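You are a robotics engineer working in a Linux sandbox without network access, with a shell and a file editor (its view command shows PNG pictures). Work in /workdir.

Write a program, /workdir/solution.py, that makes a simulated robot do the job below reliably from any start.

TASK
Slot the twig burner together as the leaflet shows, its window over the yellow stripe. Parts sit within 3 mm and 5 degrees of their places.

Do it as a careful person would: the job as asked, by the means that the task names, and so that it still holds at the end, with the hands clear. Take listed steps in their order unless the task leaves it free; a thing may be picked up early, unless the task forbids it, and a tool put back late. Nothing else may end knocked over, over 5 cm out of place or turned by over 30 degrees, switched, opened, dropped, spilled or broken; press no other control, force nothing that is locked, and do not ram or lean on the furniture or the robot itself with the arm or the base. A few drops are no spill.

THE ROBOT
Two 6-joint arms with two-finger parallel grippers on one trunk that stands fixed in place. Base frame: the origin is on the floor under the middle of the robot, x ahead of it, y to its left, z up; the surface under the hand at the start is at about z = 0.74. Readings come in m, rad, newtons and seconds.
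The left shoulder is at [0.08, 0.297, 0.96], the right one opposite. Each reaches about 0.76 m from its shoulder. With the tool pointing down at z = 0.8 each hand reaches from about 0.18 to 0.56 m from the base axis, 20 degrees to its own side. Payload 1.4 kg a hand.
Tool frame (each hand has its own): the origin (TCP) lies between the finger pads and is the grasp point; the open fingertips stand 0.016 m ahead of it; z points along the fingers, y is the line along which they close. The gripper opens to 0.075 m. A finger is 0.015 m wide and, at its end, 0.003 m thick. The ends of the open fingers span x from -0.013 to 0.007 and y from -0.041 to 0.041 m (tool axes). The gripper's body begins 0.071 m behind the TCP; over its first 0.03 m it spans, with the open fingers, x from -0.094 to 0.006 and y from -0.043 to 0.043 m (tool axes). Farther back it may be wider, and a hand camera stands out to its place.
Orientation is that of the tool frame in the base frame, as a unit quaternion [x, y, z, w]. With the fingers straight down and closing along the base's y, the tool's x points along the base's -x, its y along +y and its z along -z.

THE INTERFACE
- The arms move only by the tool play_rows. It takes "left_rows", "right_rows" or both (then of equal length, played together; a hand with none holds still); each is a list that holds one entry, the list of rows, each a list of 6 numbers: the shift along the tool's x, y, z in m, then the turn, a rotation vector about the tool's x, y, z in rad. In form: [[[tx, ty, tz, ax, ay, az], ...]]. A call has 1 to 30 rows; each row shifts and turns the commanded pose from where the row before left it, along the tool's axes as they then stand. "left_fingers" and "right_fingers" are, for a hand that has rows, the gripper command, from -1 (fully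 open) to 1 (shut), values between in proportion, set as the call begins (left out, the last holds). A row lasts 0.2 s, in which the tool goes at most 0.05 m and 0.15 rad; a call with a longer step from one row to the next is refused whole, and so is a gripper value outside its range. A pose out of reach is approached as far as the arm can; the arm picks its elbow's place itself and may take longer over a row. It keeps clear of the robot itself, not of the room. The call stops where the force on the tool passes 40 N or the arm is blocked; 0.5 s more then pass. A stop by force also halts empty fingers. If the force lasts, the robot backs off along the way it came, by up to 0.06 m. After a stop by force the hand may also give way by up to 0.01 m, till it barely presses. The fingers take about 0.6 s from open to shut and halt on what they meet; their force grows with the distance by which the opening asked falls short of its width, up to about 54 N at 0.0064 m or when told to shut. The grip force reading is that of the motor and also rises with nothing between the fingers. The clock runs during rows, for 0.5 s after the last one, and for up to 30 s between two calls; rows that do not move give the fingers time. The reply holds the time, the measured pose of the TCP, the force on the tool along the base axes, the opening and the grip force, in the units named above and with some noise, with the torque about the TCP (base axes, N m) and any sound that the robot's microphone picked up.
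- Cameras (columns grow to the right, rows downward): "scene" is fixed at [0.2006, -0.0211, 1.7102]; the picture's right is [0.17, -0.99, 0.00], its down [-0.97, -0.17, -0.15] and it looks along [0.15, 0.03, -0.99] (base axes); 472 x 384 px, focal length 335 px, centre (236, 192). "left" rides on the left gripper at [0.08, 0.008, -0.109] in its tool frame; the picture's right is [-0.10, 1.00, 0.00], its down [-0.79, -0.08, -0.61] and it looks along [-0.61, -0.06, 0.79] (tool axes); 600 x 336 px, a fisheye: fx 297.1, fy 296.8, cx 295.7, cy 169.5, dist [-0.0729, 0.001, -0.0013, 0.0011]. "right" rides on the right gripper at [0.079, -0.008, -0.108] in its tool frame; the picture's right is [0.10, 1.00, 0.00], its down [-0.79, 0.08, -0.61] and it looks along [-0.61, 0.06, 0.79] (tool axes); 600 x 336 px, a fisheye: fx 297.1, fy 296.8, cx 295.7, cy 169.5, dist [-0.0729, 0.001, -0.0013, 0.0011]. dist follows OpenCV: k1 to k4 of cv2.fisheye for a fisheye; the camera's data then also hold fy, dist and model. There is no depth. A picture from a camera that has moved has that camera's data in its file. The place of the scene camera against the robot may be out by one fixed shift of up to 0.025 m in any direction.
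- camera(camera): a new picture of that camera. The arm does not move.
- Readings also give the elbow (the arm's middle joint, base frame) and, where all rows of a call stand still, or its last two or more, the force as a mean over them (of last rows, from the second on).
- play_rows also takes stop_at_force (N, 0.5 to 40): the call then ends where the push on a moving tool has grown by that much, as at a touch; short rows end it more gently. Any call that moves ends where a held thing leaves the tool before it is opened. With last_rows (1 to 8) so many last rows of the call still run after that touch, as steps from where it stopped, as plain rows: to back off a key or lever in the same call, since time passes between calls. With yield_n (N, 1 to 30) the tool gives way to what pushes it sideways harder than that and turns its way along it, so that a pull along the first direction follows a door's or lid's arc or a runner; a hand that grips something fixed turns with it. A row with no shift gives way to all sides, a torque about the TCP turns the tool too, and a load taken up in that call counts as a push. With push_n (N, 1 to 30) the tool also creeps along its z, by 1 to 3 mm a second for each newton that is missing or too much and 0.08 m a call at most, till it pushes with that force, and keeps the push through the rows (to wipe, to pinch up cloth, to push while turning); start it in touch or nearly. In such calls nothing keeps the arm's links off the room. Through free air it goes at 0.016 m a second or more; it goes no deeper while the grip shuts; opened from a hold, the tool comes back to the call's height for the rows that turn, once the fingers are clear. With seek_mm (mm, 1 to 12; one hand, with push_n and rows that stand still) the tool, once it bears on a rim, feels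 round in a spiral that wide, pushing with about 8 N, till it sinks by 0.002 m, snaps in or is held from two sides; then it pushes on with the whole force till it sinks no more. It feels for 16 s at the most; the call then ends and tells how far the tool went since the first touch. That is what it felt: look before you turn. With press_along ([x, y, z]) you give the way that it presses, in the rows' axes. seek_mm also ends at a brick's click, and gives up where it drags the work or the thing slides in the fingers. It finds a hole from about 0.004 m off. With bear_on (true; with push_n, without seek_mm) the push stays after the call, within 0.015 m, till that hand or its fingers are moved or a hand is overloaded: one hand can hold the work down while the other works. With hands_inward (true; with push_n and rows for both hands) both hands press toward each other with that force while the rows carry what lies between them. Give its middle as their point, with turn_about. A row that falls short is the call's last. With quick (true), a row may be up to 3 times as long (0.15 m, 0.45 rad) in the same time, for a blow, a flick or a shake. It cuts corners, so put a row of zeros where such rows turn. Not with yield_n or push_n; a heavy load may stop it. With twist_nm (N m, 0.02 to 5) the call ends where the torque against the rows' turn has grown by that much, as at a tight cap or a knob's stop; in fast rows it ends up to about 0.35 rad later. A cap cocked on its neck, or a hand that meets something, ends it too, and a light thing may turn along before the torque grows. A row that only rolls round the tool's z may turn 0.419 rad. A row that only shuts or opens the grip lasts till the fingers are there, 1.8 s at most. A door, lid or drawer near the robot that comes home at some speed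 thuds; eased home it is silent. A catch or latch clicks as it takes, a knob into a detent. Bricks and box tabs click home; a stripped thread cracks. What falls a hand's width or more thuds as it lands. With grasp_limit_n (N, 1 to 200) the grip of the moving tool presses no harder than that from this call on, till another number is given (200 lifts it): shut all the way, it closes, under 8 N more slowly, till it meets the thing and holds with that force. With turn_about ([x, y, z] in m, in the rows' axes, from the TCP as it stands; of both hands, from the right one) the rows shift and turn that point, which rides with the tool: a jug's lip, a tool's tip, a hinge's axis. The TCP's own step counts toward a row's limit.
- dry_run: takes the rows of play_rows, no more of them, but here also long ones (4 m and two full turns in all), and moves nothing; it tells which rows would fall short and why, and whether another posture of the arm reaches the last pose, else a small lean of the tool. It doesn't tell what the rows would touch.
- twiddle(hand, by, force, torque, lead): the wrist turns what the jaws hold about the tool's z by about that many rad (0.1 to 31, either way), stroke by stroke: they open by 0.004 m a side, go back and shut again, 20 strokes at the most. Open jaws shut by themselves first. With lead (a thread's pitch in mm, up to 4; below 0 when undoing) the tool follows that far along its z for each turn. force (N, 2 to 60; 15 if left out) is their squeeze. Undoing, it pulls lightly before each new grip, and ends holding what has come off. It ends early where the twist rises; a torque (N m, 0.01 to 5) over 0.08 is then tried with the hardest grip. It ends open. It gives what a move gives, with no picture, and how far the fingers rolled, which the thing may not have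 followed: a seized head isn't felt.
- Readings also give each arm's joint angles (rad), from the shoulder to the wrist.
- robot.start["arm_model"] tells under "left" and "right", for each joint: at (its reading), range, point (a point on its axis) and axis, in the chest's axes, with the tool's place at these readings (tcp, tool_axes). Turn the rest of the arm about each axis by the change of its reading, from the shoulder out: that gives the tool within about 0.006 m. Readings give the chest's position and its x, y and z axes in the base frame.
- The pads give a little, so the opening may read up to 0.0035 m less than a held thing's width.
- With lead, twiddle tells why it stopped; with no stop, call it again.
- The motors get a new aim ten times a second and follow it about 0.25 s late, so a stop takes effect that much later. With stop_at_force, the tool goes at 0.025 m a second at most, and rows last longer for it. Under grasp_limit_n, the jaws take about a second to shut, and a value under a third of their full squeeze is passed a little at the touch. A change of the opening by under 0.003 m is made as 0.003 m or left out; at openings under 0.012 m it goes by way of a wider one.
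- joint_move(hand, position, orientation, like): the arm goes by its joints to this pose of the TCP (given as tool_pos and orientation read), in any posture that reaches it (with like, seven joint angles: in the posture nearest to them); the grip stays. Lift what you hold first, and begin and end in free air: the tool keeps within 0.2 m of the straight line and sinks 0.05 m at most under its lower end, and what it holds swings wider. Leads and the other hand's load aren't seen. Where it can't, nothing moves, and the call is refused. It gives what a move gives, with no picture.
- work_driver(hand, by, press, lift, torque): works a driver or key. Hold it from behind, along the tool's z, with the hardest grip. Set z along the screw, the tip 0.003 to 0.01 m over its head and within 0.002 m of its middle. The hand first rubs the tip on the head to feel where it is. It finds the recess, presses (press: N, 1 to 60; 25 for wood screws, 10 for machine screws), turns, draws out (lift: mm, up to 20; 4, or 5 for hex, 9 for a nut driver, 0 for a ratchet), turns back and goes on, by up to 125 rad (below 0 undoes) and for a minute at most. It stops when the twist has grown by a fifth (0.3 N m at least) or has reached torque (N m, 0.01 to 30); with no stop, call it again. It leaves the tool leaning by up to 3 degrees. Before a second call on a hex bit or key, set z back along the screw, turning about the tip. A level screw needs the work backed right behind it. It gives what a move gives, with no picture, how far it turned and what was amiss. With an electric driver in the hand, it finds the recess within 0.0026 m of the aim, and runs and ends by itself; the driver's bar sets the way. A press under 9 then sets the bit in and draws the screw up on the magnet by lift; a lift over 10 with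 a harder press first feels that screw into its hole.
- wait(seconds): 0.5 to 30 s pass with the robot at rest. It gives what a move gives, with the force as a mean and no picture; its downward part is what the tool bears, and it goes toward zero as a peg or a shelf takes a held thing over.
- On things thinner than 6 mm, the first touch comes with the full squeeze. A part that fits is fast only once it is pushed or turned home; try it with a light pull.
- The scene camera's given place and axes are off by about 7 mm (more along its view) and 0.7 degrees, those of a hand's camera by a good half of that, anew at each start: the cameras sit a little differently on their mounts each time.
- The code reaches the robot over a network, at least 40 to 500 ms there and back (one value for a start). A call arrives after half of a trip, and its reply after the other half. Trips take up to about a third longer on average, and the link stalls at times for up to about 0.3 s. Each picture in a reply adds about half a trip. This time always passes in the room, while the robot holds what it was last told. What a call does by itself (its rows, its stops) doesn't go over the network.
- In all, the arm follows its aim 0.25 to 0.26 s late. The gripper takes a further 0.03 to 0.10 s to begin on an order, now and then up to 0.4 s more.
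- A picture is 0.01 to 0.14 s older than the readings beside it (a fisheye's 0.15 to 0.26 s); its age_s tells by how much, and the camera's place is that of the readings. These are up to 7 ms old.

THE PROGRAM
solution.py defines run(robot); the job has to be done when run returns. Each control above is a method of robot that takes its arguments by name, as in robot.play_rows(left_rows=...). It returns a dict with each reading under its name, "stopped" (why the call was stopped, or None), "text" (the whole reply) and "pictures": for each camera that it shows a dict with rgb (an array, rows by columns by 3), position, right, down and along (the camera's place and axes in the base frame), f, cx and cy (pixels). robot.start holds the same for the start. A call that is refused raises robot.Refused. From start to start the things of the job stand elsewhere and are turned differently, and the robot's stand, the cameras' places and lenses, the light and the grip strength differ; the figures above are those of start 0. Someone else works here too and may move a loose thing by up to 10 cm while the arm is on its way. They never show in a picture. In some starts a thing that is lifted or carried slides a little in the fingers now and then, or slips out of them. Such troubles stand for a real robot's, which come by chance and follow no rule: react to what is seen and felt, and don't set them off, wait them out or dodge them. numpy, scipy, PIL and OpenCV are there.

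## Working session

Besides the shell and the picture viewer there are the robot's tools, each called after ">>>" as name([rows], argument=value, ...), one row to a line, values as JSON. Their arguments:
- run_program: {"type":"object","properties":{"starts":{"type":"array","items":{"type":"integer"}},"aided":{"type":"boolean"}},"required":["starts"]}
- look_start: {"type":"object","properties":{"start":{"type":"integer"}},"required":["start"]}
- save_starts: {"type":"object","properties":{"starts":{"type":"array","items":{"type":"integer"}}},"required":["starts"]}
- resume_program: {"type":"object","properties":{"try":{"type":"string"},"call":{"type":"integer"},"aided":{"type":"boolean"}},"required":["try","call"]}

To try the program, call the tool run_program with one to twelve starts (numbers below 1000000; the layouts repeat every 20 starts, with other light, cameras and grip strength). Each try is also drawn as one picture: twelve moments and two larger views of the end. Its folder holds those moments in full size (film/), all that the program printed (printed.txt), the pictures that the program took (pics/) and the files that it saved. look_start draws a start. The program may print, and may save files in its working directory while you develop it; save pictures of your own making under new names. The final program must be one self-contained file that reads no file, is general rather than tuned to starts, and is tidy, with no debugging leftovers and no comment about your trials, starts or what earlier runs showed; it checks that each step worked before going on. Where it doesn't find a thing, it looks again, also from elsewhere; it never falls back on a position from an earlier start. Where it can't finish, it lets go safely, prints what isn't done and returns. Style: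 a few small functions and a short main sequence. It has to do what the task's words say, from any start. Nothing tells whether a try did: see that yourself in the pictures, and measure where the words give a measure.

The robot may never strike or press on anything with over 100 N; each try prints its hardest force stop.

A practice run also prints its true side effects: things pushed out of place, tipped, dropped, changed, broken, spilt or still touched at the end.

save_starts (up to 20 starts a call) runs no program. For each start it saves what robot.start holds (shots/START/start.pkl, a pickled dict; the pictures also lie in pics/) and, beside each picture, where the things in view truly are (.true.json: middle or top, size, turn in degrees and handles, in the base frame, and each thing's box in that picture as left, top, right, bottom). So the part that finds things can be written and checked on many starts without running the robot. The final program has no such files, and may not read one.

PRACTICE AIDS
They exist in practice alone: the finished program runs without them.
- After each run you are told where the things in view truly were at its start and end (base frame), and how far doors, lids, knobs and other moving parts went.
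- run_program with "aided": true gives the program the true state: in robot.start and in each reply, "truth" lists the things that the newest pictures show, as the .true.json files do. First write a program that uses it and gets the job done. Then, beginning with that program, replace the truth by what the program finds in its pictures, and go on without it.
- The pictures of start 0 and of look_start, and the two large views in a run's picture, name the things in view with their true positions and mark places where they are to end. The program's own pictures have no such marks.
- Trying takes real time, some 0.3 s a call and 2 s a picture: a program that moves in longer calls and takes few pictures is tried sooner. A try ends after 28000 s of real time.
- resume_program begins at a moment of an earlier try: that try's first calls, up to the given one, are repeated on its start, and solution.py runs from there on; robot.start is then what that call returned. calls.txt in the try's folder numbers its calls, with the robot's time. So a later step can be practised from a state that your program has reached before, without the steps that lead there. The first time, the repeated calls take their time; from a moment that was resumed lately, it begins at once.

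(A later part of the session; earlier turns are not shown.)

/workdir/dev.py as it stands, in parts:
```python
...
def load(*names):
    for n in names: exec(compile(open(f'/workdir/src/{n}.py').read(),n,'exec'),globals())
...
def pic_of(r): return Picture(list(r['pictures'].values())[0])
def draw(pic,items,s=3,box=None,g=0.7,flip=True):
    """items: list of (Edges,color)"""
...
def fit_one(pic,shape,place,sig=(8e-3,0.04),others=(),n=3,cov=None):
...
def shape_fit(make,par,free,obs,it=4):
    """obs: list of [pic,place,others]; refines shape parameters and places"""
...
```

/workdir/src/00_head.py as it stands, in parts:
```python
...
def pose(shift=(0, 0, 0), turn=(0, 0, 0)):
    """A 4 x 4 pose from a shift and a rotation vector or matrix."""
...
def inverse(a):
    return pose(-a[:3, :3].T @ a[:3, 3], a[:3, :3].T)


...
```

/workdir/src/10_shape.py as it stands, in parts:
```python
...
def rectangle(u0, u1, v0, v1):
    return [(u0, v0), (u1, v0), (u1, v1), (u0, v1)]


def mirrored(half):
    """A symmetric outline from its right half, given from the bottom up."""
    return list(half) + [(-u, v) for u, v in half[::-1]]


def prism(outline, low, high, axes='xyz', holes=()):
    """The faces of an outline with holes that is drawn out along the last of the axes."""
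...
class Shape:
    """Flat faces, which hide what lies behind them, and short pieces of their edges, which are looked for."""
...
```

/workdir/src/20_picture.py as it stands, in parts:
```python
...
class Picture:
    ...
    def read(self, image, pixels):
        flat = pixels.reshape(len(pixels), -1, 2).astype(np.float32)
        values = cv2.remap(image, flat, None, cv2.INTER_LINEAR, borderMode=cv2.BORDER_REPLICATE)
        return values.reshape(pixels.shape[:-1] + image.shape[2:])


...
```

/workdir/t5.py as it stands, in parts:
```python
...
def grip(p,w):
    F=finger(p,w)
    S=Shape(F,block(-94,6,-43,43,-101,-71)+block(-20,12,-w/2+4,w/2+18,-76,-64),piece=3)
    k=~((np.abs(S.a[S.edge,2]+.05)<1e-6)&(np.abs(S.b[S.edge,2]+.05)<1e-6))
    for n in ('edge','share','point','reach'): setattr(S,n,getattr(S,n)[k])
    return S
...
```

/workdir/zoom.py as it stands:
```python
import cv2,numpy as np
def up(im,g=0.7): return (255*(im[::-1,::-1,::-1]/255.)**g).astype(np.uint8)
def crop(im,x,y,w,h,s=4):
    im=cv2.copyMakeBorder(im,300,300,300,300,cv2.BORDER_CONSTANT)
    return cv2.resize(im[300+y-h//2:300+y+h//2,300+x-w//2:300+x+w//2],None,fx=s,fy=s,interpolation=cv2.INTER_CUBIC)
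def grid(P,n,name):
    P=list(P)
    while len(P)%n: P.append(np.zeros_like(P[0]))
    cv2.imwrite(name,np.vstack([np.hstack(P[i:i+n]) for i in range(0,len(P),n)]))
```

View /workdir/view/c1.png

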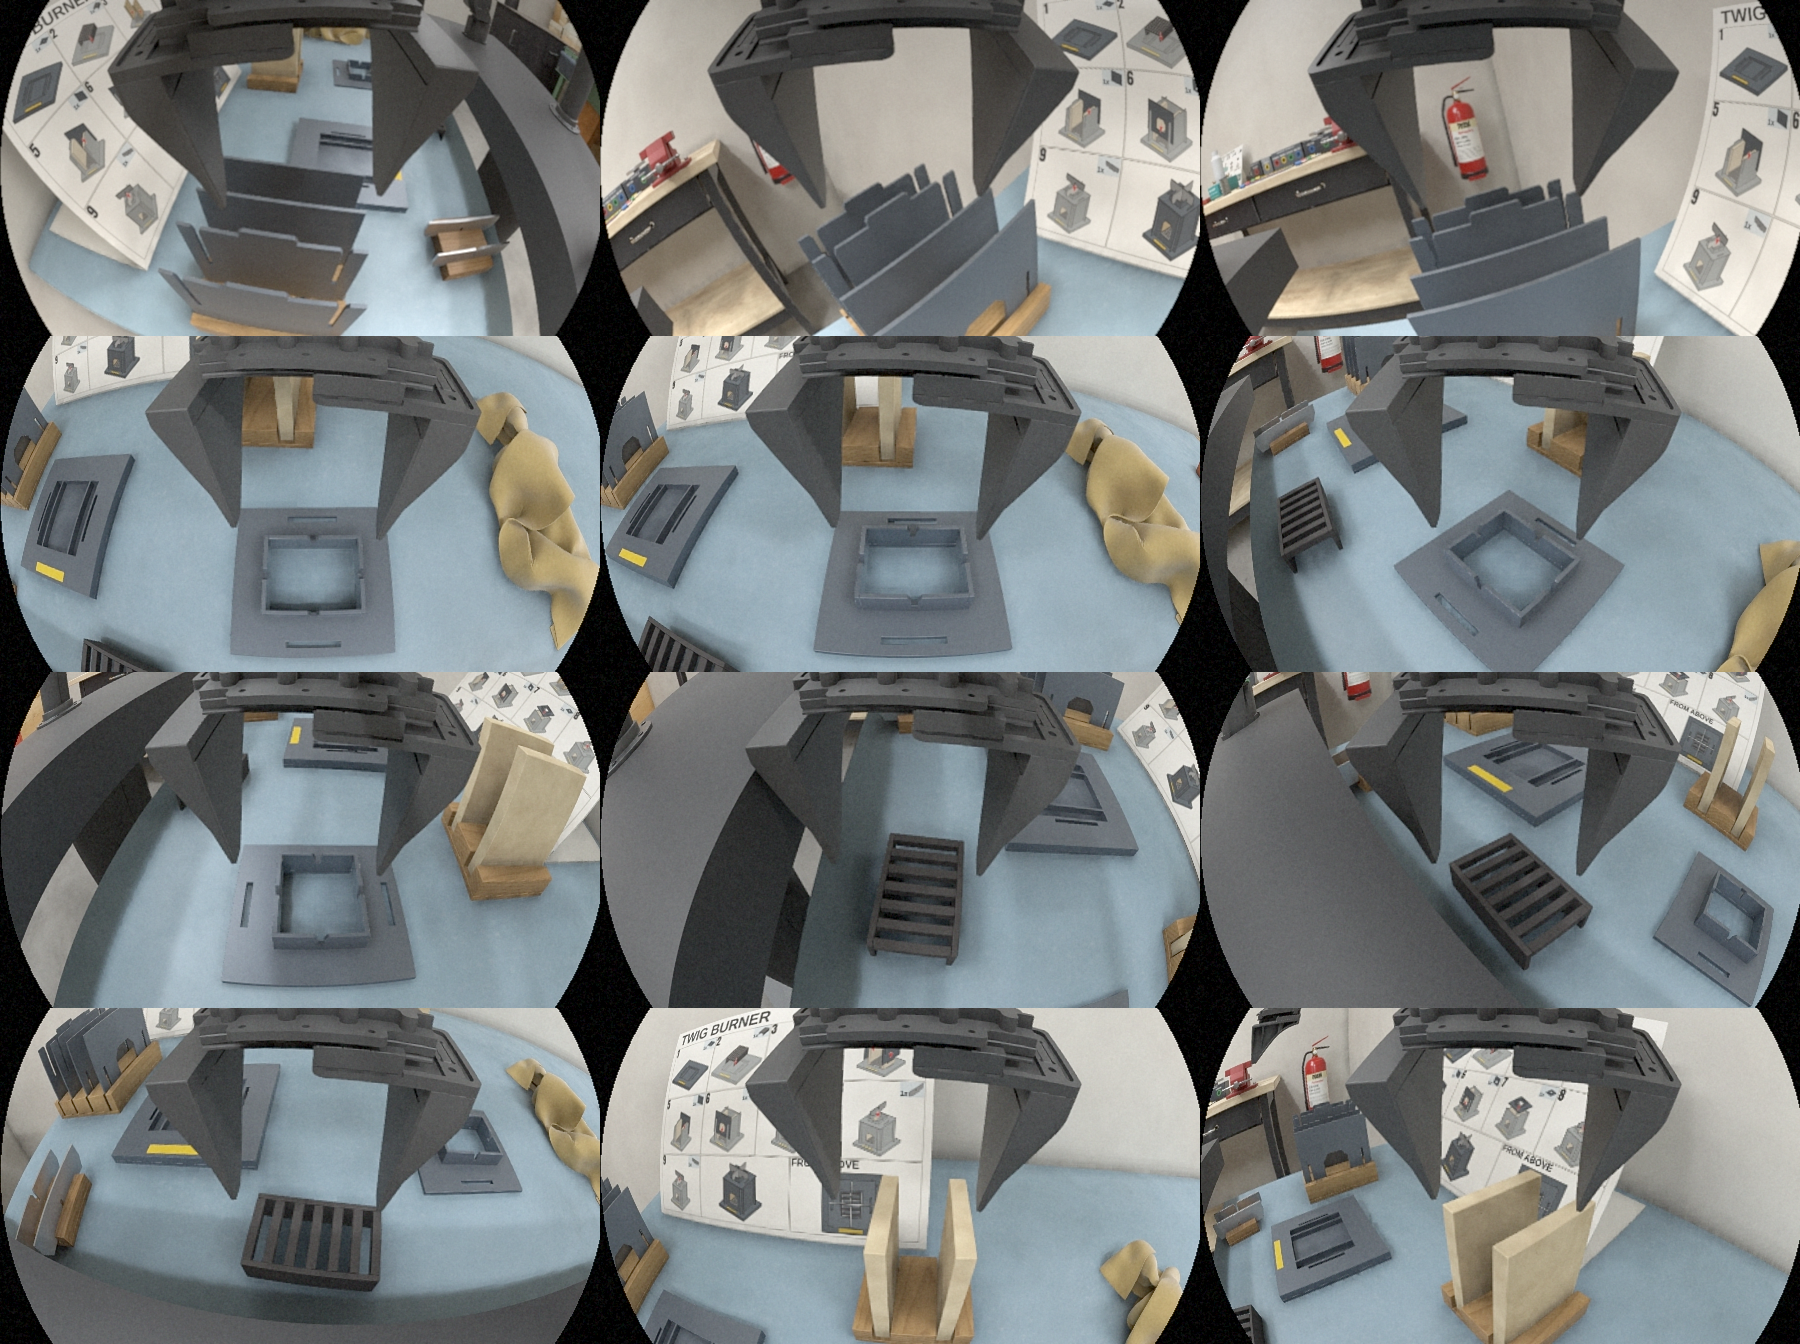

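View /workdir/view/c0.png

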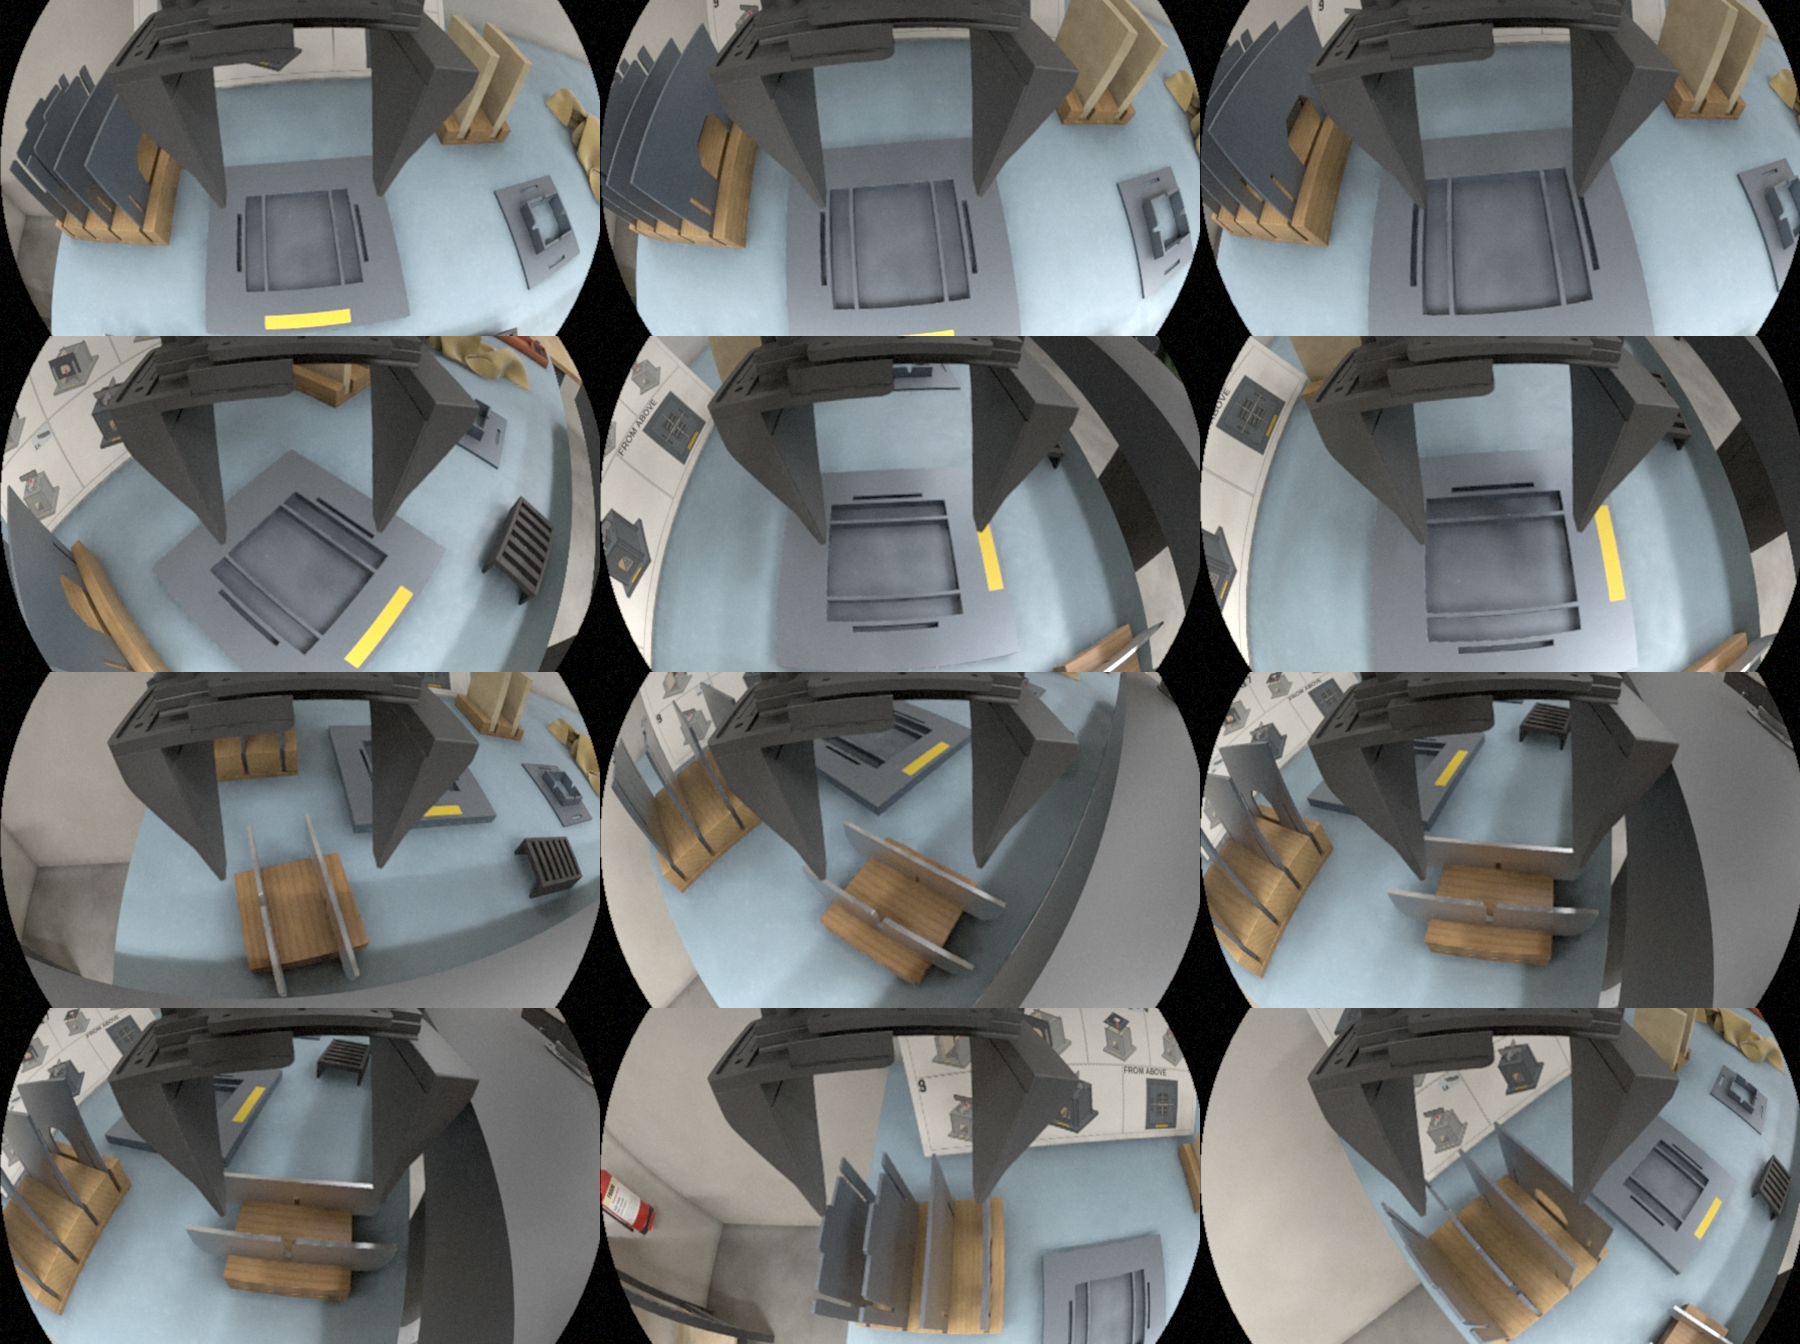

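```bash
cd /workdir && ls shots/0 shots/0/pics 2>/dev/null; python3 -c "
import json,glob
for f in sorted(glob.glob('shots/0/**/*scene*.true.json',recursive=True)):
    d=json.load(open(f)); d=d['things'] if isinstance(d,dict) else d
    for x in d: print(x)
"
```

```text
shots/0:
pics
start.pkl

shots/0/pics:
000_left.json
000_left.png
000_left.true.json
000_right.json
000_right.png
000_right.true.json
000_scene.json
000_scene.png
000_scene.true.json
{'name': 'side plate', 'centre': [0.443, 0.311, 0.808], 'size': [0.124, 0.003, 0.124], 'yaw': -1.0, 'tilt': 0, 'foot_top_z': [0.746, 0.87], 'box': [118, 157, 133, 172]}
{'name': 'side plate', 'centre': [0.442, 0.275, 0.808], 'size': [0.124, 0.003, 0.124], 'yaw': -1.0, 'tilt': 0, 'foot_top_z': [0.746, 0.87], 'box': [131, 139, 143, 174]}
{'name': 'plain plate', 'centre': [0.442, 0.239, 0.801], 'size': [0.124, 0.003, 0.11], 'yaw': -1.0, 'tilt': 0, 'foot_top_z': [0.746, 0.856], 'box': [147, 127, 163, 176]}
{'name': 'window plate', 'centre': [0.441, 0.203, 0.801], 'size': [0.124, 0.003, 0.11], 'yaw': -1.0, 'tilt': 0, 'foot_top_z': [0.746, 0.856], 'box': [159, 127, 175, 178]}
{'name': 'fire grate', 'centre': [0.233, -0.049, 0.752], 'size': [0.052, 0.082, 0.024], 'yaw': -4.0, 'tilt': 0, 'foot_top_z': [0.74, 0.764], 'box': [227, 232, 260, 256]}
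{'name': 'firebrick liner', 'centre': [0.51, -0.109, 0.803], 'size': [0.013, 0.082, 0.114], 'yaw': -91.0, 'tilt': 0, 'foot_top_z': [0.746, 0.86], 'box': [274, 129, 289, 168]}
{'name': 'firebrick liner', 'centre': [0.509, -0.161, 0.803], 'size': [0.013, 0.082, 0.114], 'yaw': -91.0, 'tilt': 0, 'foot_top_z': [0.746, 0.86], 'box': [292, 132, 308, 172]}
{'name': 'flue top', 'centre': [0.345, -0.19, 0.75], 'size': [0.116, 0.116, 0.02], 'yaw': 3.0, 'tilt': 0, 'foot_top_z': [0.74, 0.76], 'box': [279, 192, 318, 236]}
{'name': 'lower pot bar', 'centre': [0.229, 0.221, 0.762], 'size': [0.112, 0.003, 0.033], 'yaw': 8.0, 'tilt': 0, 'foot_top_z': [0.746, 0.779], 'box': [146, 209, 152, 249]}
{'name': 'upper pot bar', 'centre': [0.235, 0.181, 0.762], 'size': [0.112, 0.003, 0.033], 'yaw': 8.0, 'tilt': 0, 'foot_top_z': [0.746, 0.779], 'box': [161, 209, 166, 249]}
{'name': 'plate comb', 'centre': [0.442, 0.257, 0.756], 'size': [0.135, 0.13, 0.032], 'yaw': -91.0, 'tilt': 0, 'foot_top_z': [0.74, 0.772], 'box': [124, 135, 181, 182]}
{'name': 'bar comb', 'centre': [0.232, 0.201, 0.749], 'size': [0.075, 0.07, 0.018], 'yaw': -82.0, 'tilt': 0, 'foot_top_z': [0.74, 0.758], 'box': [143, 217, 172, 242]}
{'name': 'burner foot plate', 'centre': [0.375, 0.075, 0.746], 'size': [0.15, 0.15, 0.012], 'yaw': -90.0, 'tilt': 0, 'foot_top_z': [0.74, 0.752], 'box': [180, 159, 210, 213]}
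{'name': 'liner comb', 'centre': [0.51, -0.135, 0.752], 'size': [0.1, 0.09, 0.024], 'yaw': -91.0, 'tilt': 0, 'foot_top_z': [0.74, 0.764], 'box': [268, 138, 307, 174]}
{'name': 'leaflet', 'centre': [0.678, 0.067, 0.873], 'size': [0.42, 0.193, 0.265], 'yaw': -90.0, 'tilt': 0, 'foot_top_z': [0.74, 1.005], 'box': [145, 9, 322, 134]}
```

```bash
cd /workdir && cat > t6.py <<'EOF'
from dev import *
import t5
GP=dict(xa=7.26,xb=-1.53,zt=13.9,na=0.5,fa=92.2,t0=2.95,t1=7.5,z1=-12.6,t2=22.8,g0=-0.68,gn=5.2,gf=5.2)
log=pickle.load(open('runs/004_start0/log.pkl','rb'))
if isinstance(log,tuple): log=log[-1]
def camname(r): return list(r['pictures'])[0]
NOM={'left':pose(np.array((80.28,7.76,-109.6))*MM,(-0.49665,-0.54742,1.6018)),'right':pose(np.array((80.29,-7.8,-109.72))*MM,(-0.53376,-0.48397,1.41528))}
G=t5.grip(GP,75)
def W(x,y,z,yaw): return pose((x,y,z),(0,0,yaw*DEG))
def grate(p):
    L,B,H,r,t=41,26,24,p['rail'],p['t']
    cs=[(k-2)*p['pitch'] for k in range(5)]
    top=prism(rectangle(-L,L,-B,B),H-t,H,holes=[rectangle(c-p['gap']/2,c+p['gap']/2,-B+r,B-r) for c in cs])
    # one solid: the end view is an inverted U
    U=[(-B,0),(-B+r,0),(-B+r,H-t),(B-r,H-t),(B-r,0),(B,0),(B,H),(-B,H)]
    f=prism(U,-L,L,'yzx')
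    f=[x for x in f if not (np.allclose(x[0][:,2],H) or np.allclose(x[0][:,2],H-t))]
    return Shape(f+[top[0],top[1]]+top[6:],piece=6)
def flue(p):
    o,i,t,H=p['co'],p['ci'],3,20
    ox,ix=p['cox'],p['cix']
    holes=[rectangle(-ix,ix,-i,i)]+[rectangle(-p['sx'],p['sx'],*sorted((s*p['s0'],s*p['s1']))) for s in (1,-1)]
    base=prism(rectangle(-58,58,-58,58),0,p['t'],holes=holes)
    return Shape(base+prism(rectangle(-ox,ox,-o,o),p['t'],H,holes=[rectangle(-ix,ix,-i,i)]),piece=6)
def run(make,par,free,place,idx,name,box=(300,230),others=lambda C:[]):
    obs=[];out=[]
    for i in idx:
        pic=pic_of(log[i]); oth=[(G,inverse(NOM[camname(log[i])]))]
        pl,e=fit_one(pic,make(par),inverse(pic.given)@place,others=oth)
        obs.append([pic,pl,oth])
    if free: shape_fit(make,par,free,obs,6)
    for pic,pl,oth in obs:
        pl,e=fit_one(pic,make(par),pl,(1e-3,.005),others=oth)
        out.append(draw(pic,[(e,(0,255,0))],4,(*e.pixel.mean(0),*box)))
    grid(out,2,name); return obs
if __name__=='__main__':
    run(grate,dict(rail=5,t=6,pitch=14,gap=7),['rail','t','pitch','gap'],W(.233,-.049,.74,86),[19,20,21],'view/a.png',(200,170))
    par=dict(co=32,ci=28,cox=32,cix=28,sx=20.5,s0=45.5,s1=50.5,t=3)
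    run(flue,par,list(par),W(.345,-.19,.74,93),[15,16,17,18],'view/b.png',(240,190))
EOF
python3 t6.py
```

```text
rail=3.64(0.09) t=6.25(0.21) pitch=13.81(0.05) gap=7.28(0.11) rms 0.54
co=32.17(0.10) ci=27.67(0.07) cox=31.65(0.09) cix=28.28(0.07) sx=19.21(0.15) s0=45.52(0.11) s1=50.28(0.11) t=4.01(0.15) rms 0.5
```

View /workdir/view/a.png

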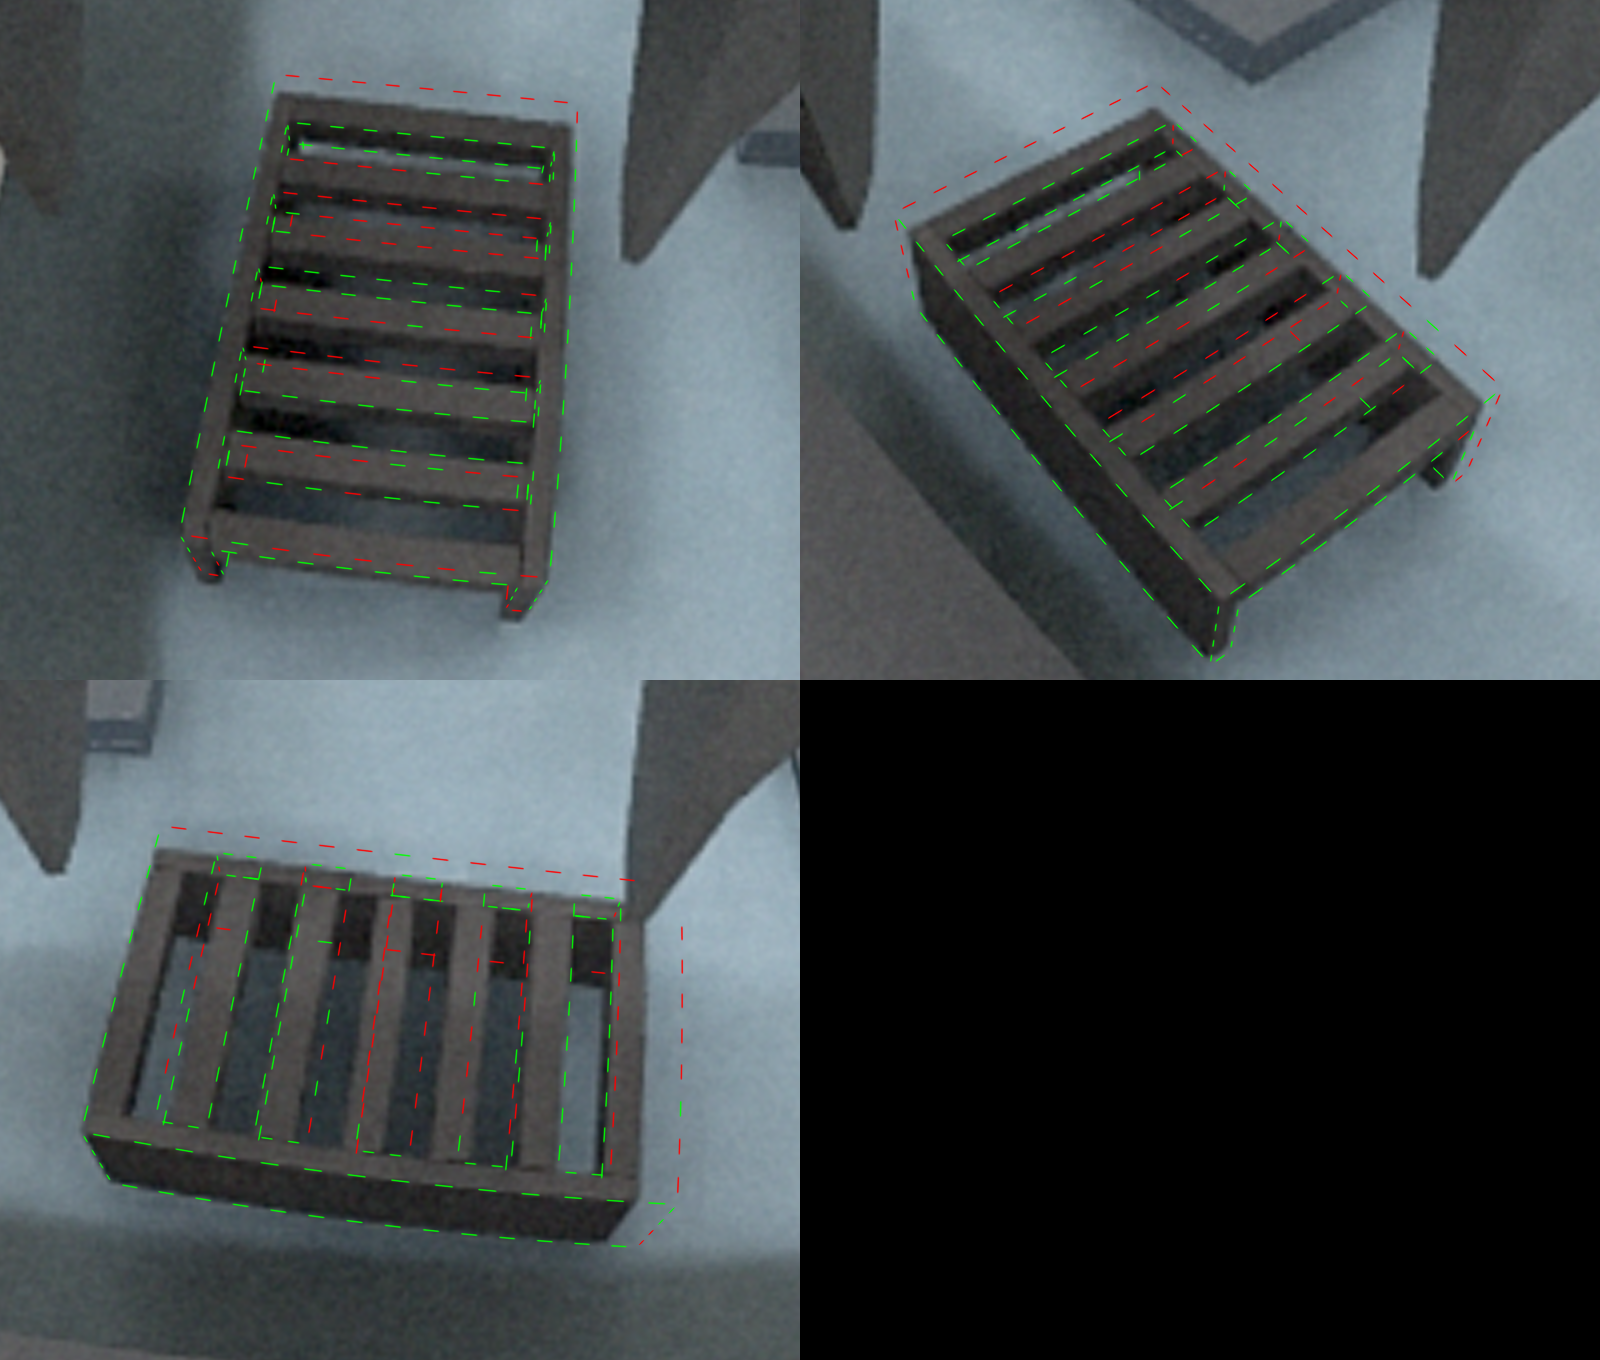

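View /workdir/view/b.png

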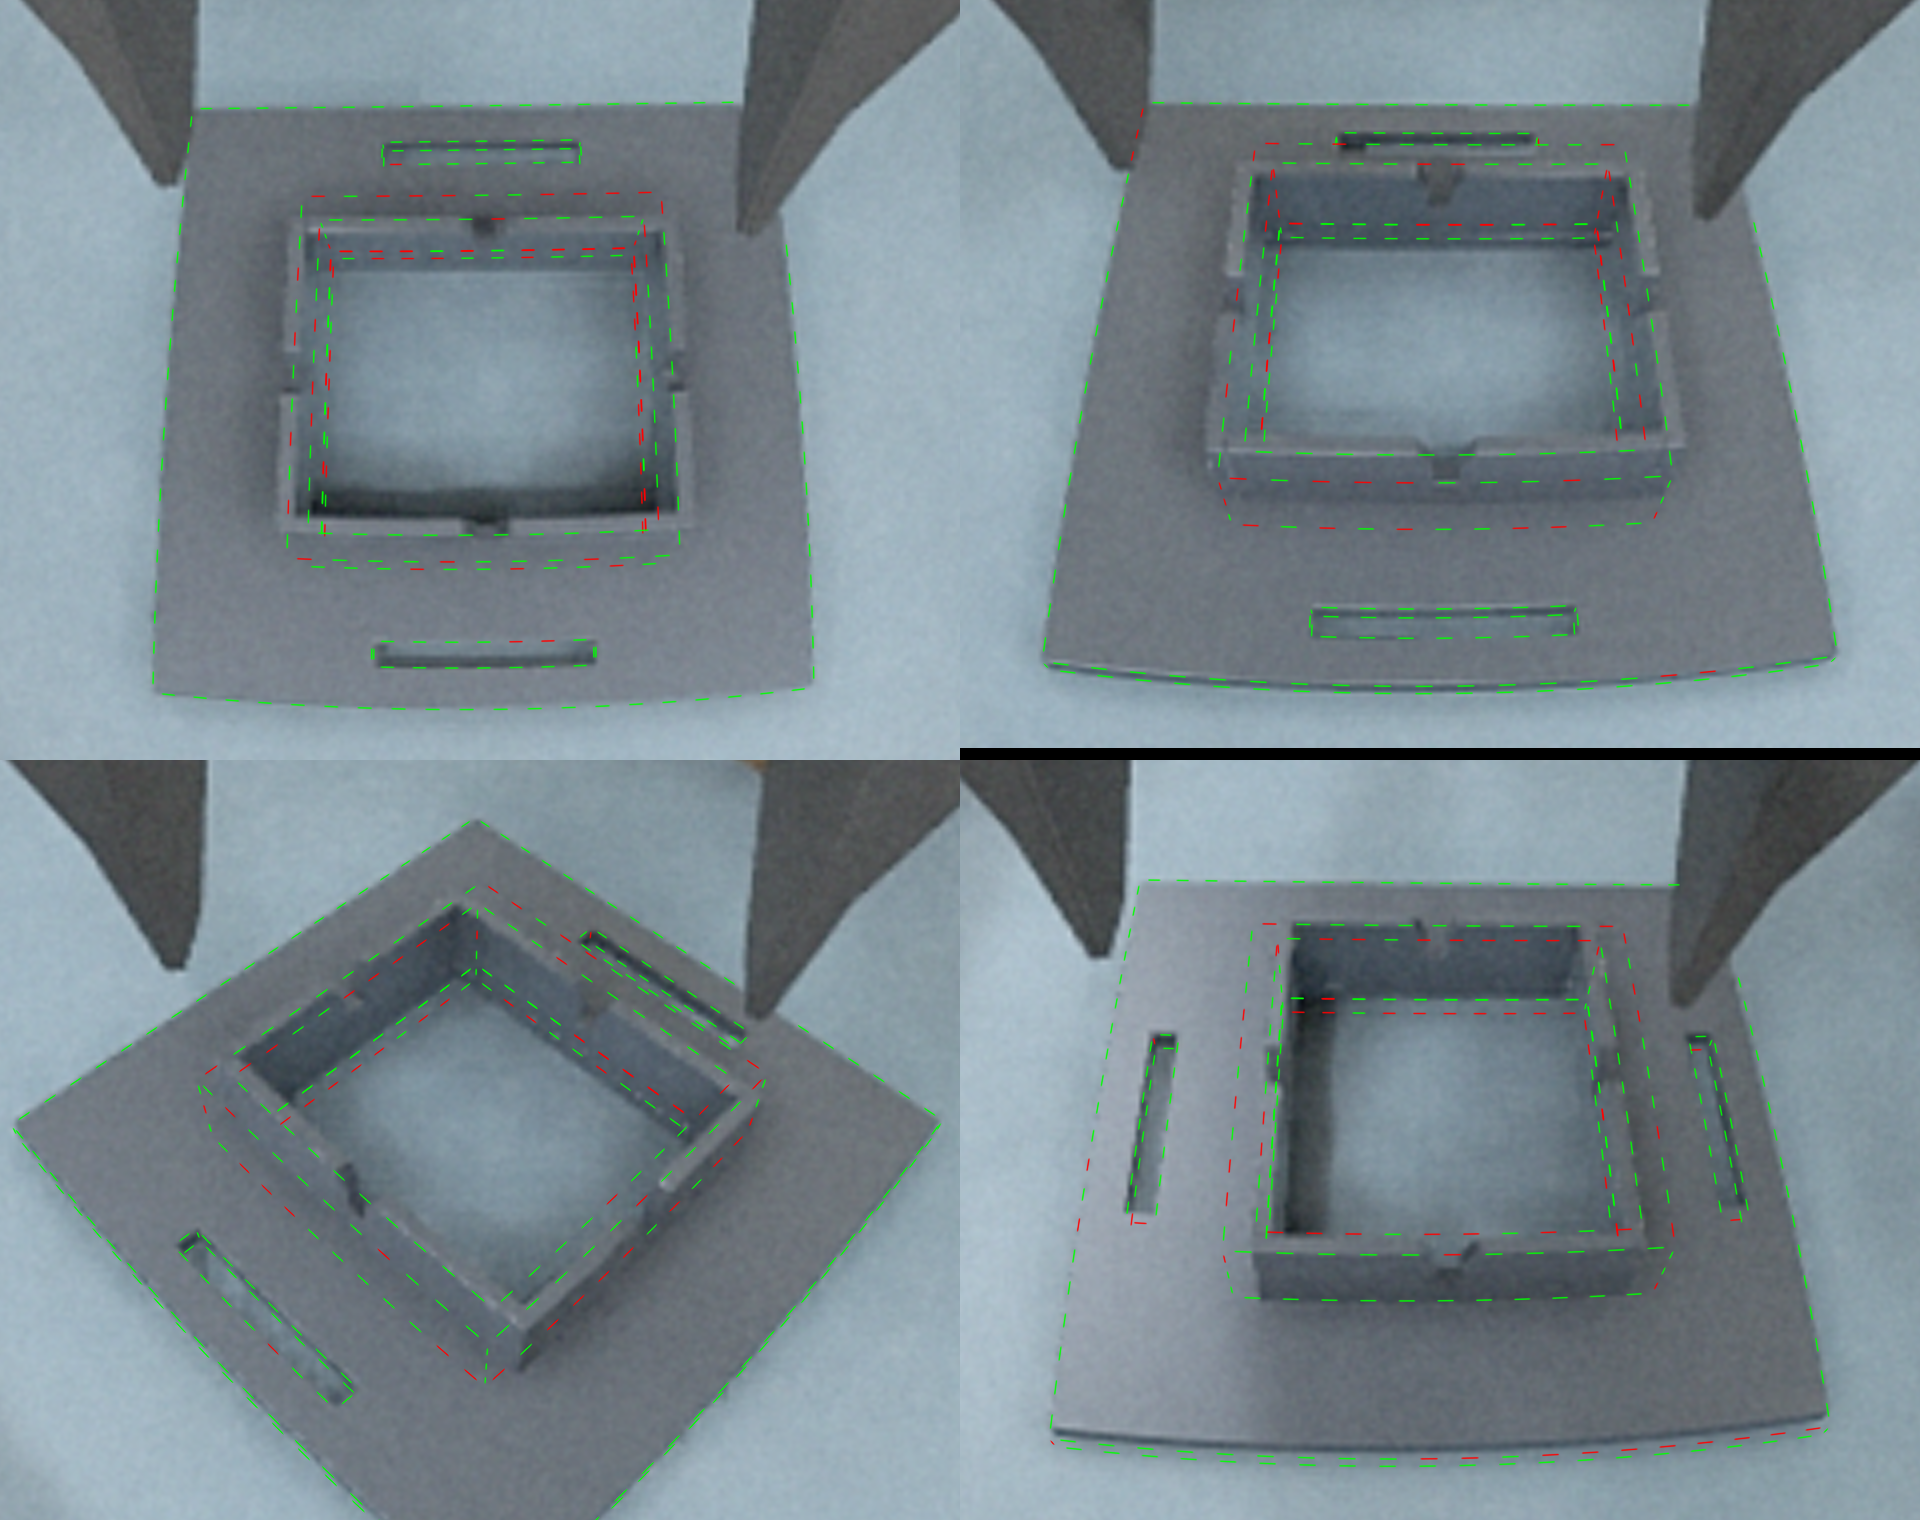

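```bash
cd /workdir && python3 - <<'EOF'
import re
s=open('t6.py').read()
s=s.replace("cs=[(k-2)*p['pitch'] for k in range(5)]","cs=[(k-2.5)*p['pitch'] for k in range(6)]")
a=s.index('def flue(p)');b=s.index('def run(')
s=s[:a]+'''def flue(p):
    o,i,t,H=p['co'],p['ci'],p['t'],20
    ox,ix=p['cox'],p['cix']
    holes=[rectangle(-ix,ix,-i,i)]+[rectangle(-p['sx'],p['sx'],*sorted((s*p['s0'],s*p['s1']))) for s in (1,-1)]
    base=prism(rectangle(-58,58,-58,58),0,t,holes=holes)
    def wall(half,d): return mirrored([(half,t),(half,H),(p['m'],H),(p['n'],H-p['c']),(p['n'],H-d)])
    F=base[:6]+base[10:]
    for s in (1,-1):
        F+=prism(wall(ox,p['dy']),*sorted((s*i,s*o)),'xzy')+prism(wall(i,p['dx']),*sorted((s*ix,s*ox)),'yzx')
    return Shape(F,piece=6)
'''+s[b:]
a=s.index("if __name__")
s=s[:a]+'''if __name__=='__main__':
    run(grate,dict(rail=4,t=6,pitch=12.6,gap=6.6),['rail','t','pitch','gap'],W(.233,-.049,.74,86),[19,20,21],'view/a.png',(200,170))
    par=dict(co=27.5,ci=24.5,cox=34,cix=31,sx=19.2,s0=45.5,s1=50.5,t=3,m=4.5,n=2,c=3,dx=8,dy=8)
    run(flue,par,list(par),W(.345,-.19,.74,93),[15,16,17,18],'view/b.png',(240,190))
'''
open('t6.py','w').write(s)
EOF
python3 t6.py
```

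```text
rail=3.51(0.08) t=6.49(0.18) pitch=12.71(0.03) gap=7.18(0.08) rms 0.34
co=27.68(0.08) ci=24.71(0.06) cox=33.75(0.08) cix=30.90(0.08) sx=19.02(0.15) s0=45.37(0.11) s1=50.37(0.11) t=3.46(0.14) m=3.90(0.13) n=2.08(0.10) c=3.64(0.46) dx=9.01(0.50) dy=8.04(0.45) rms 0.42
```

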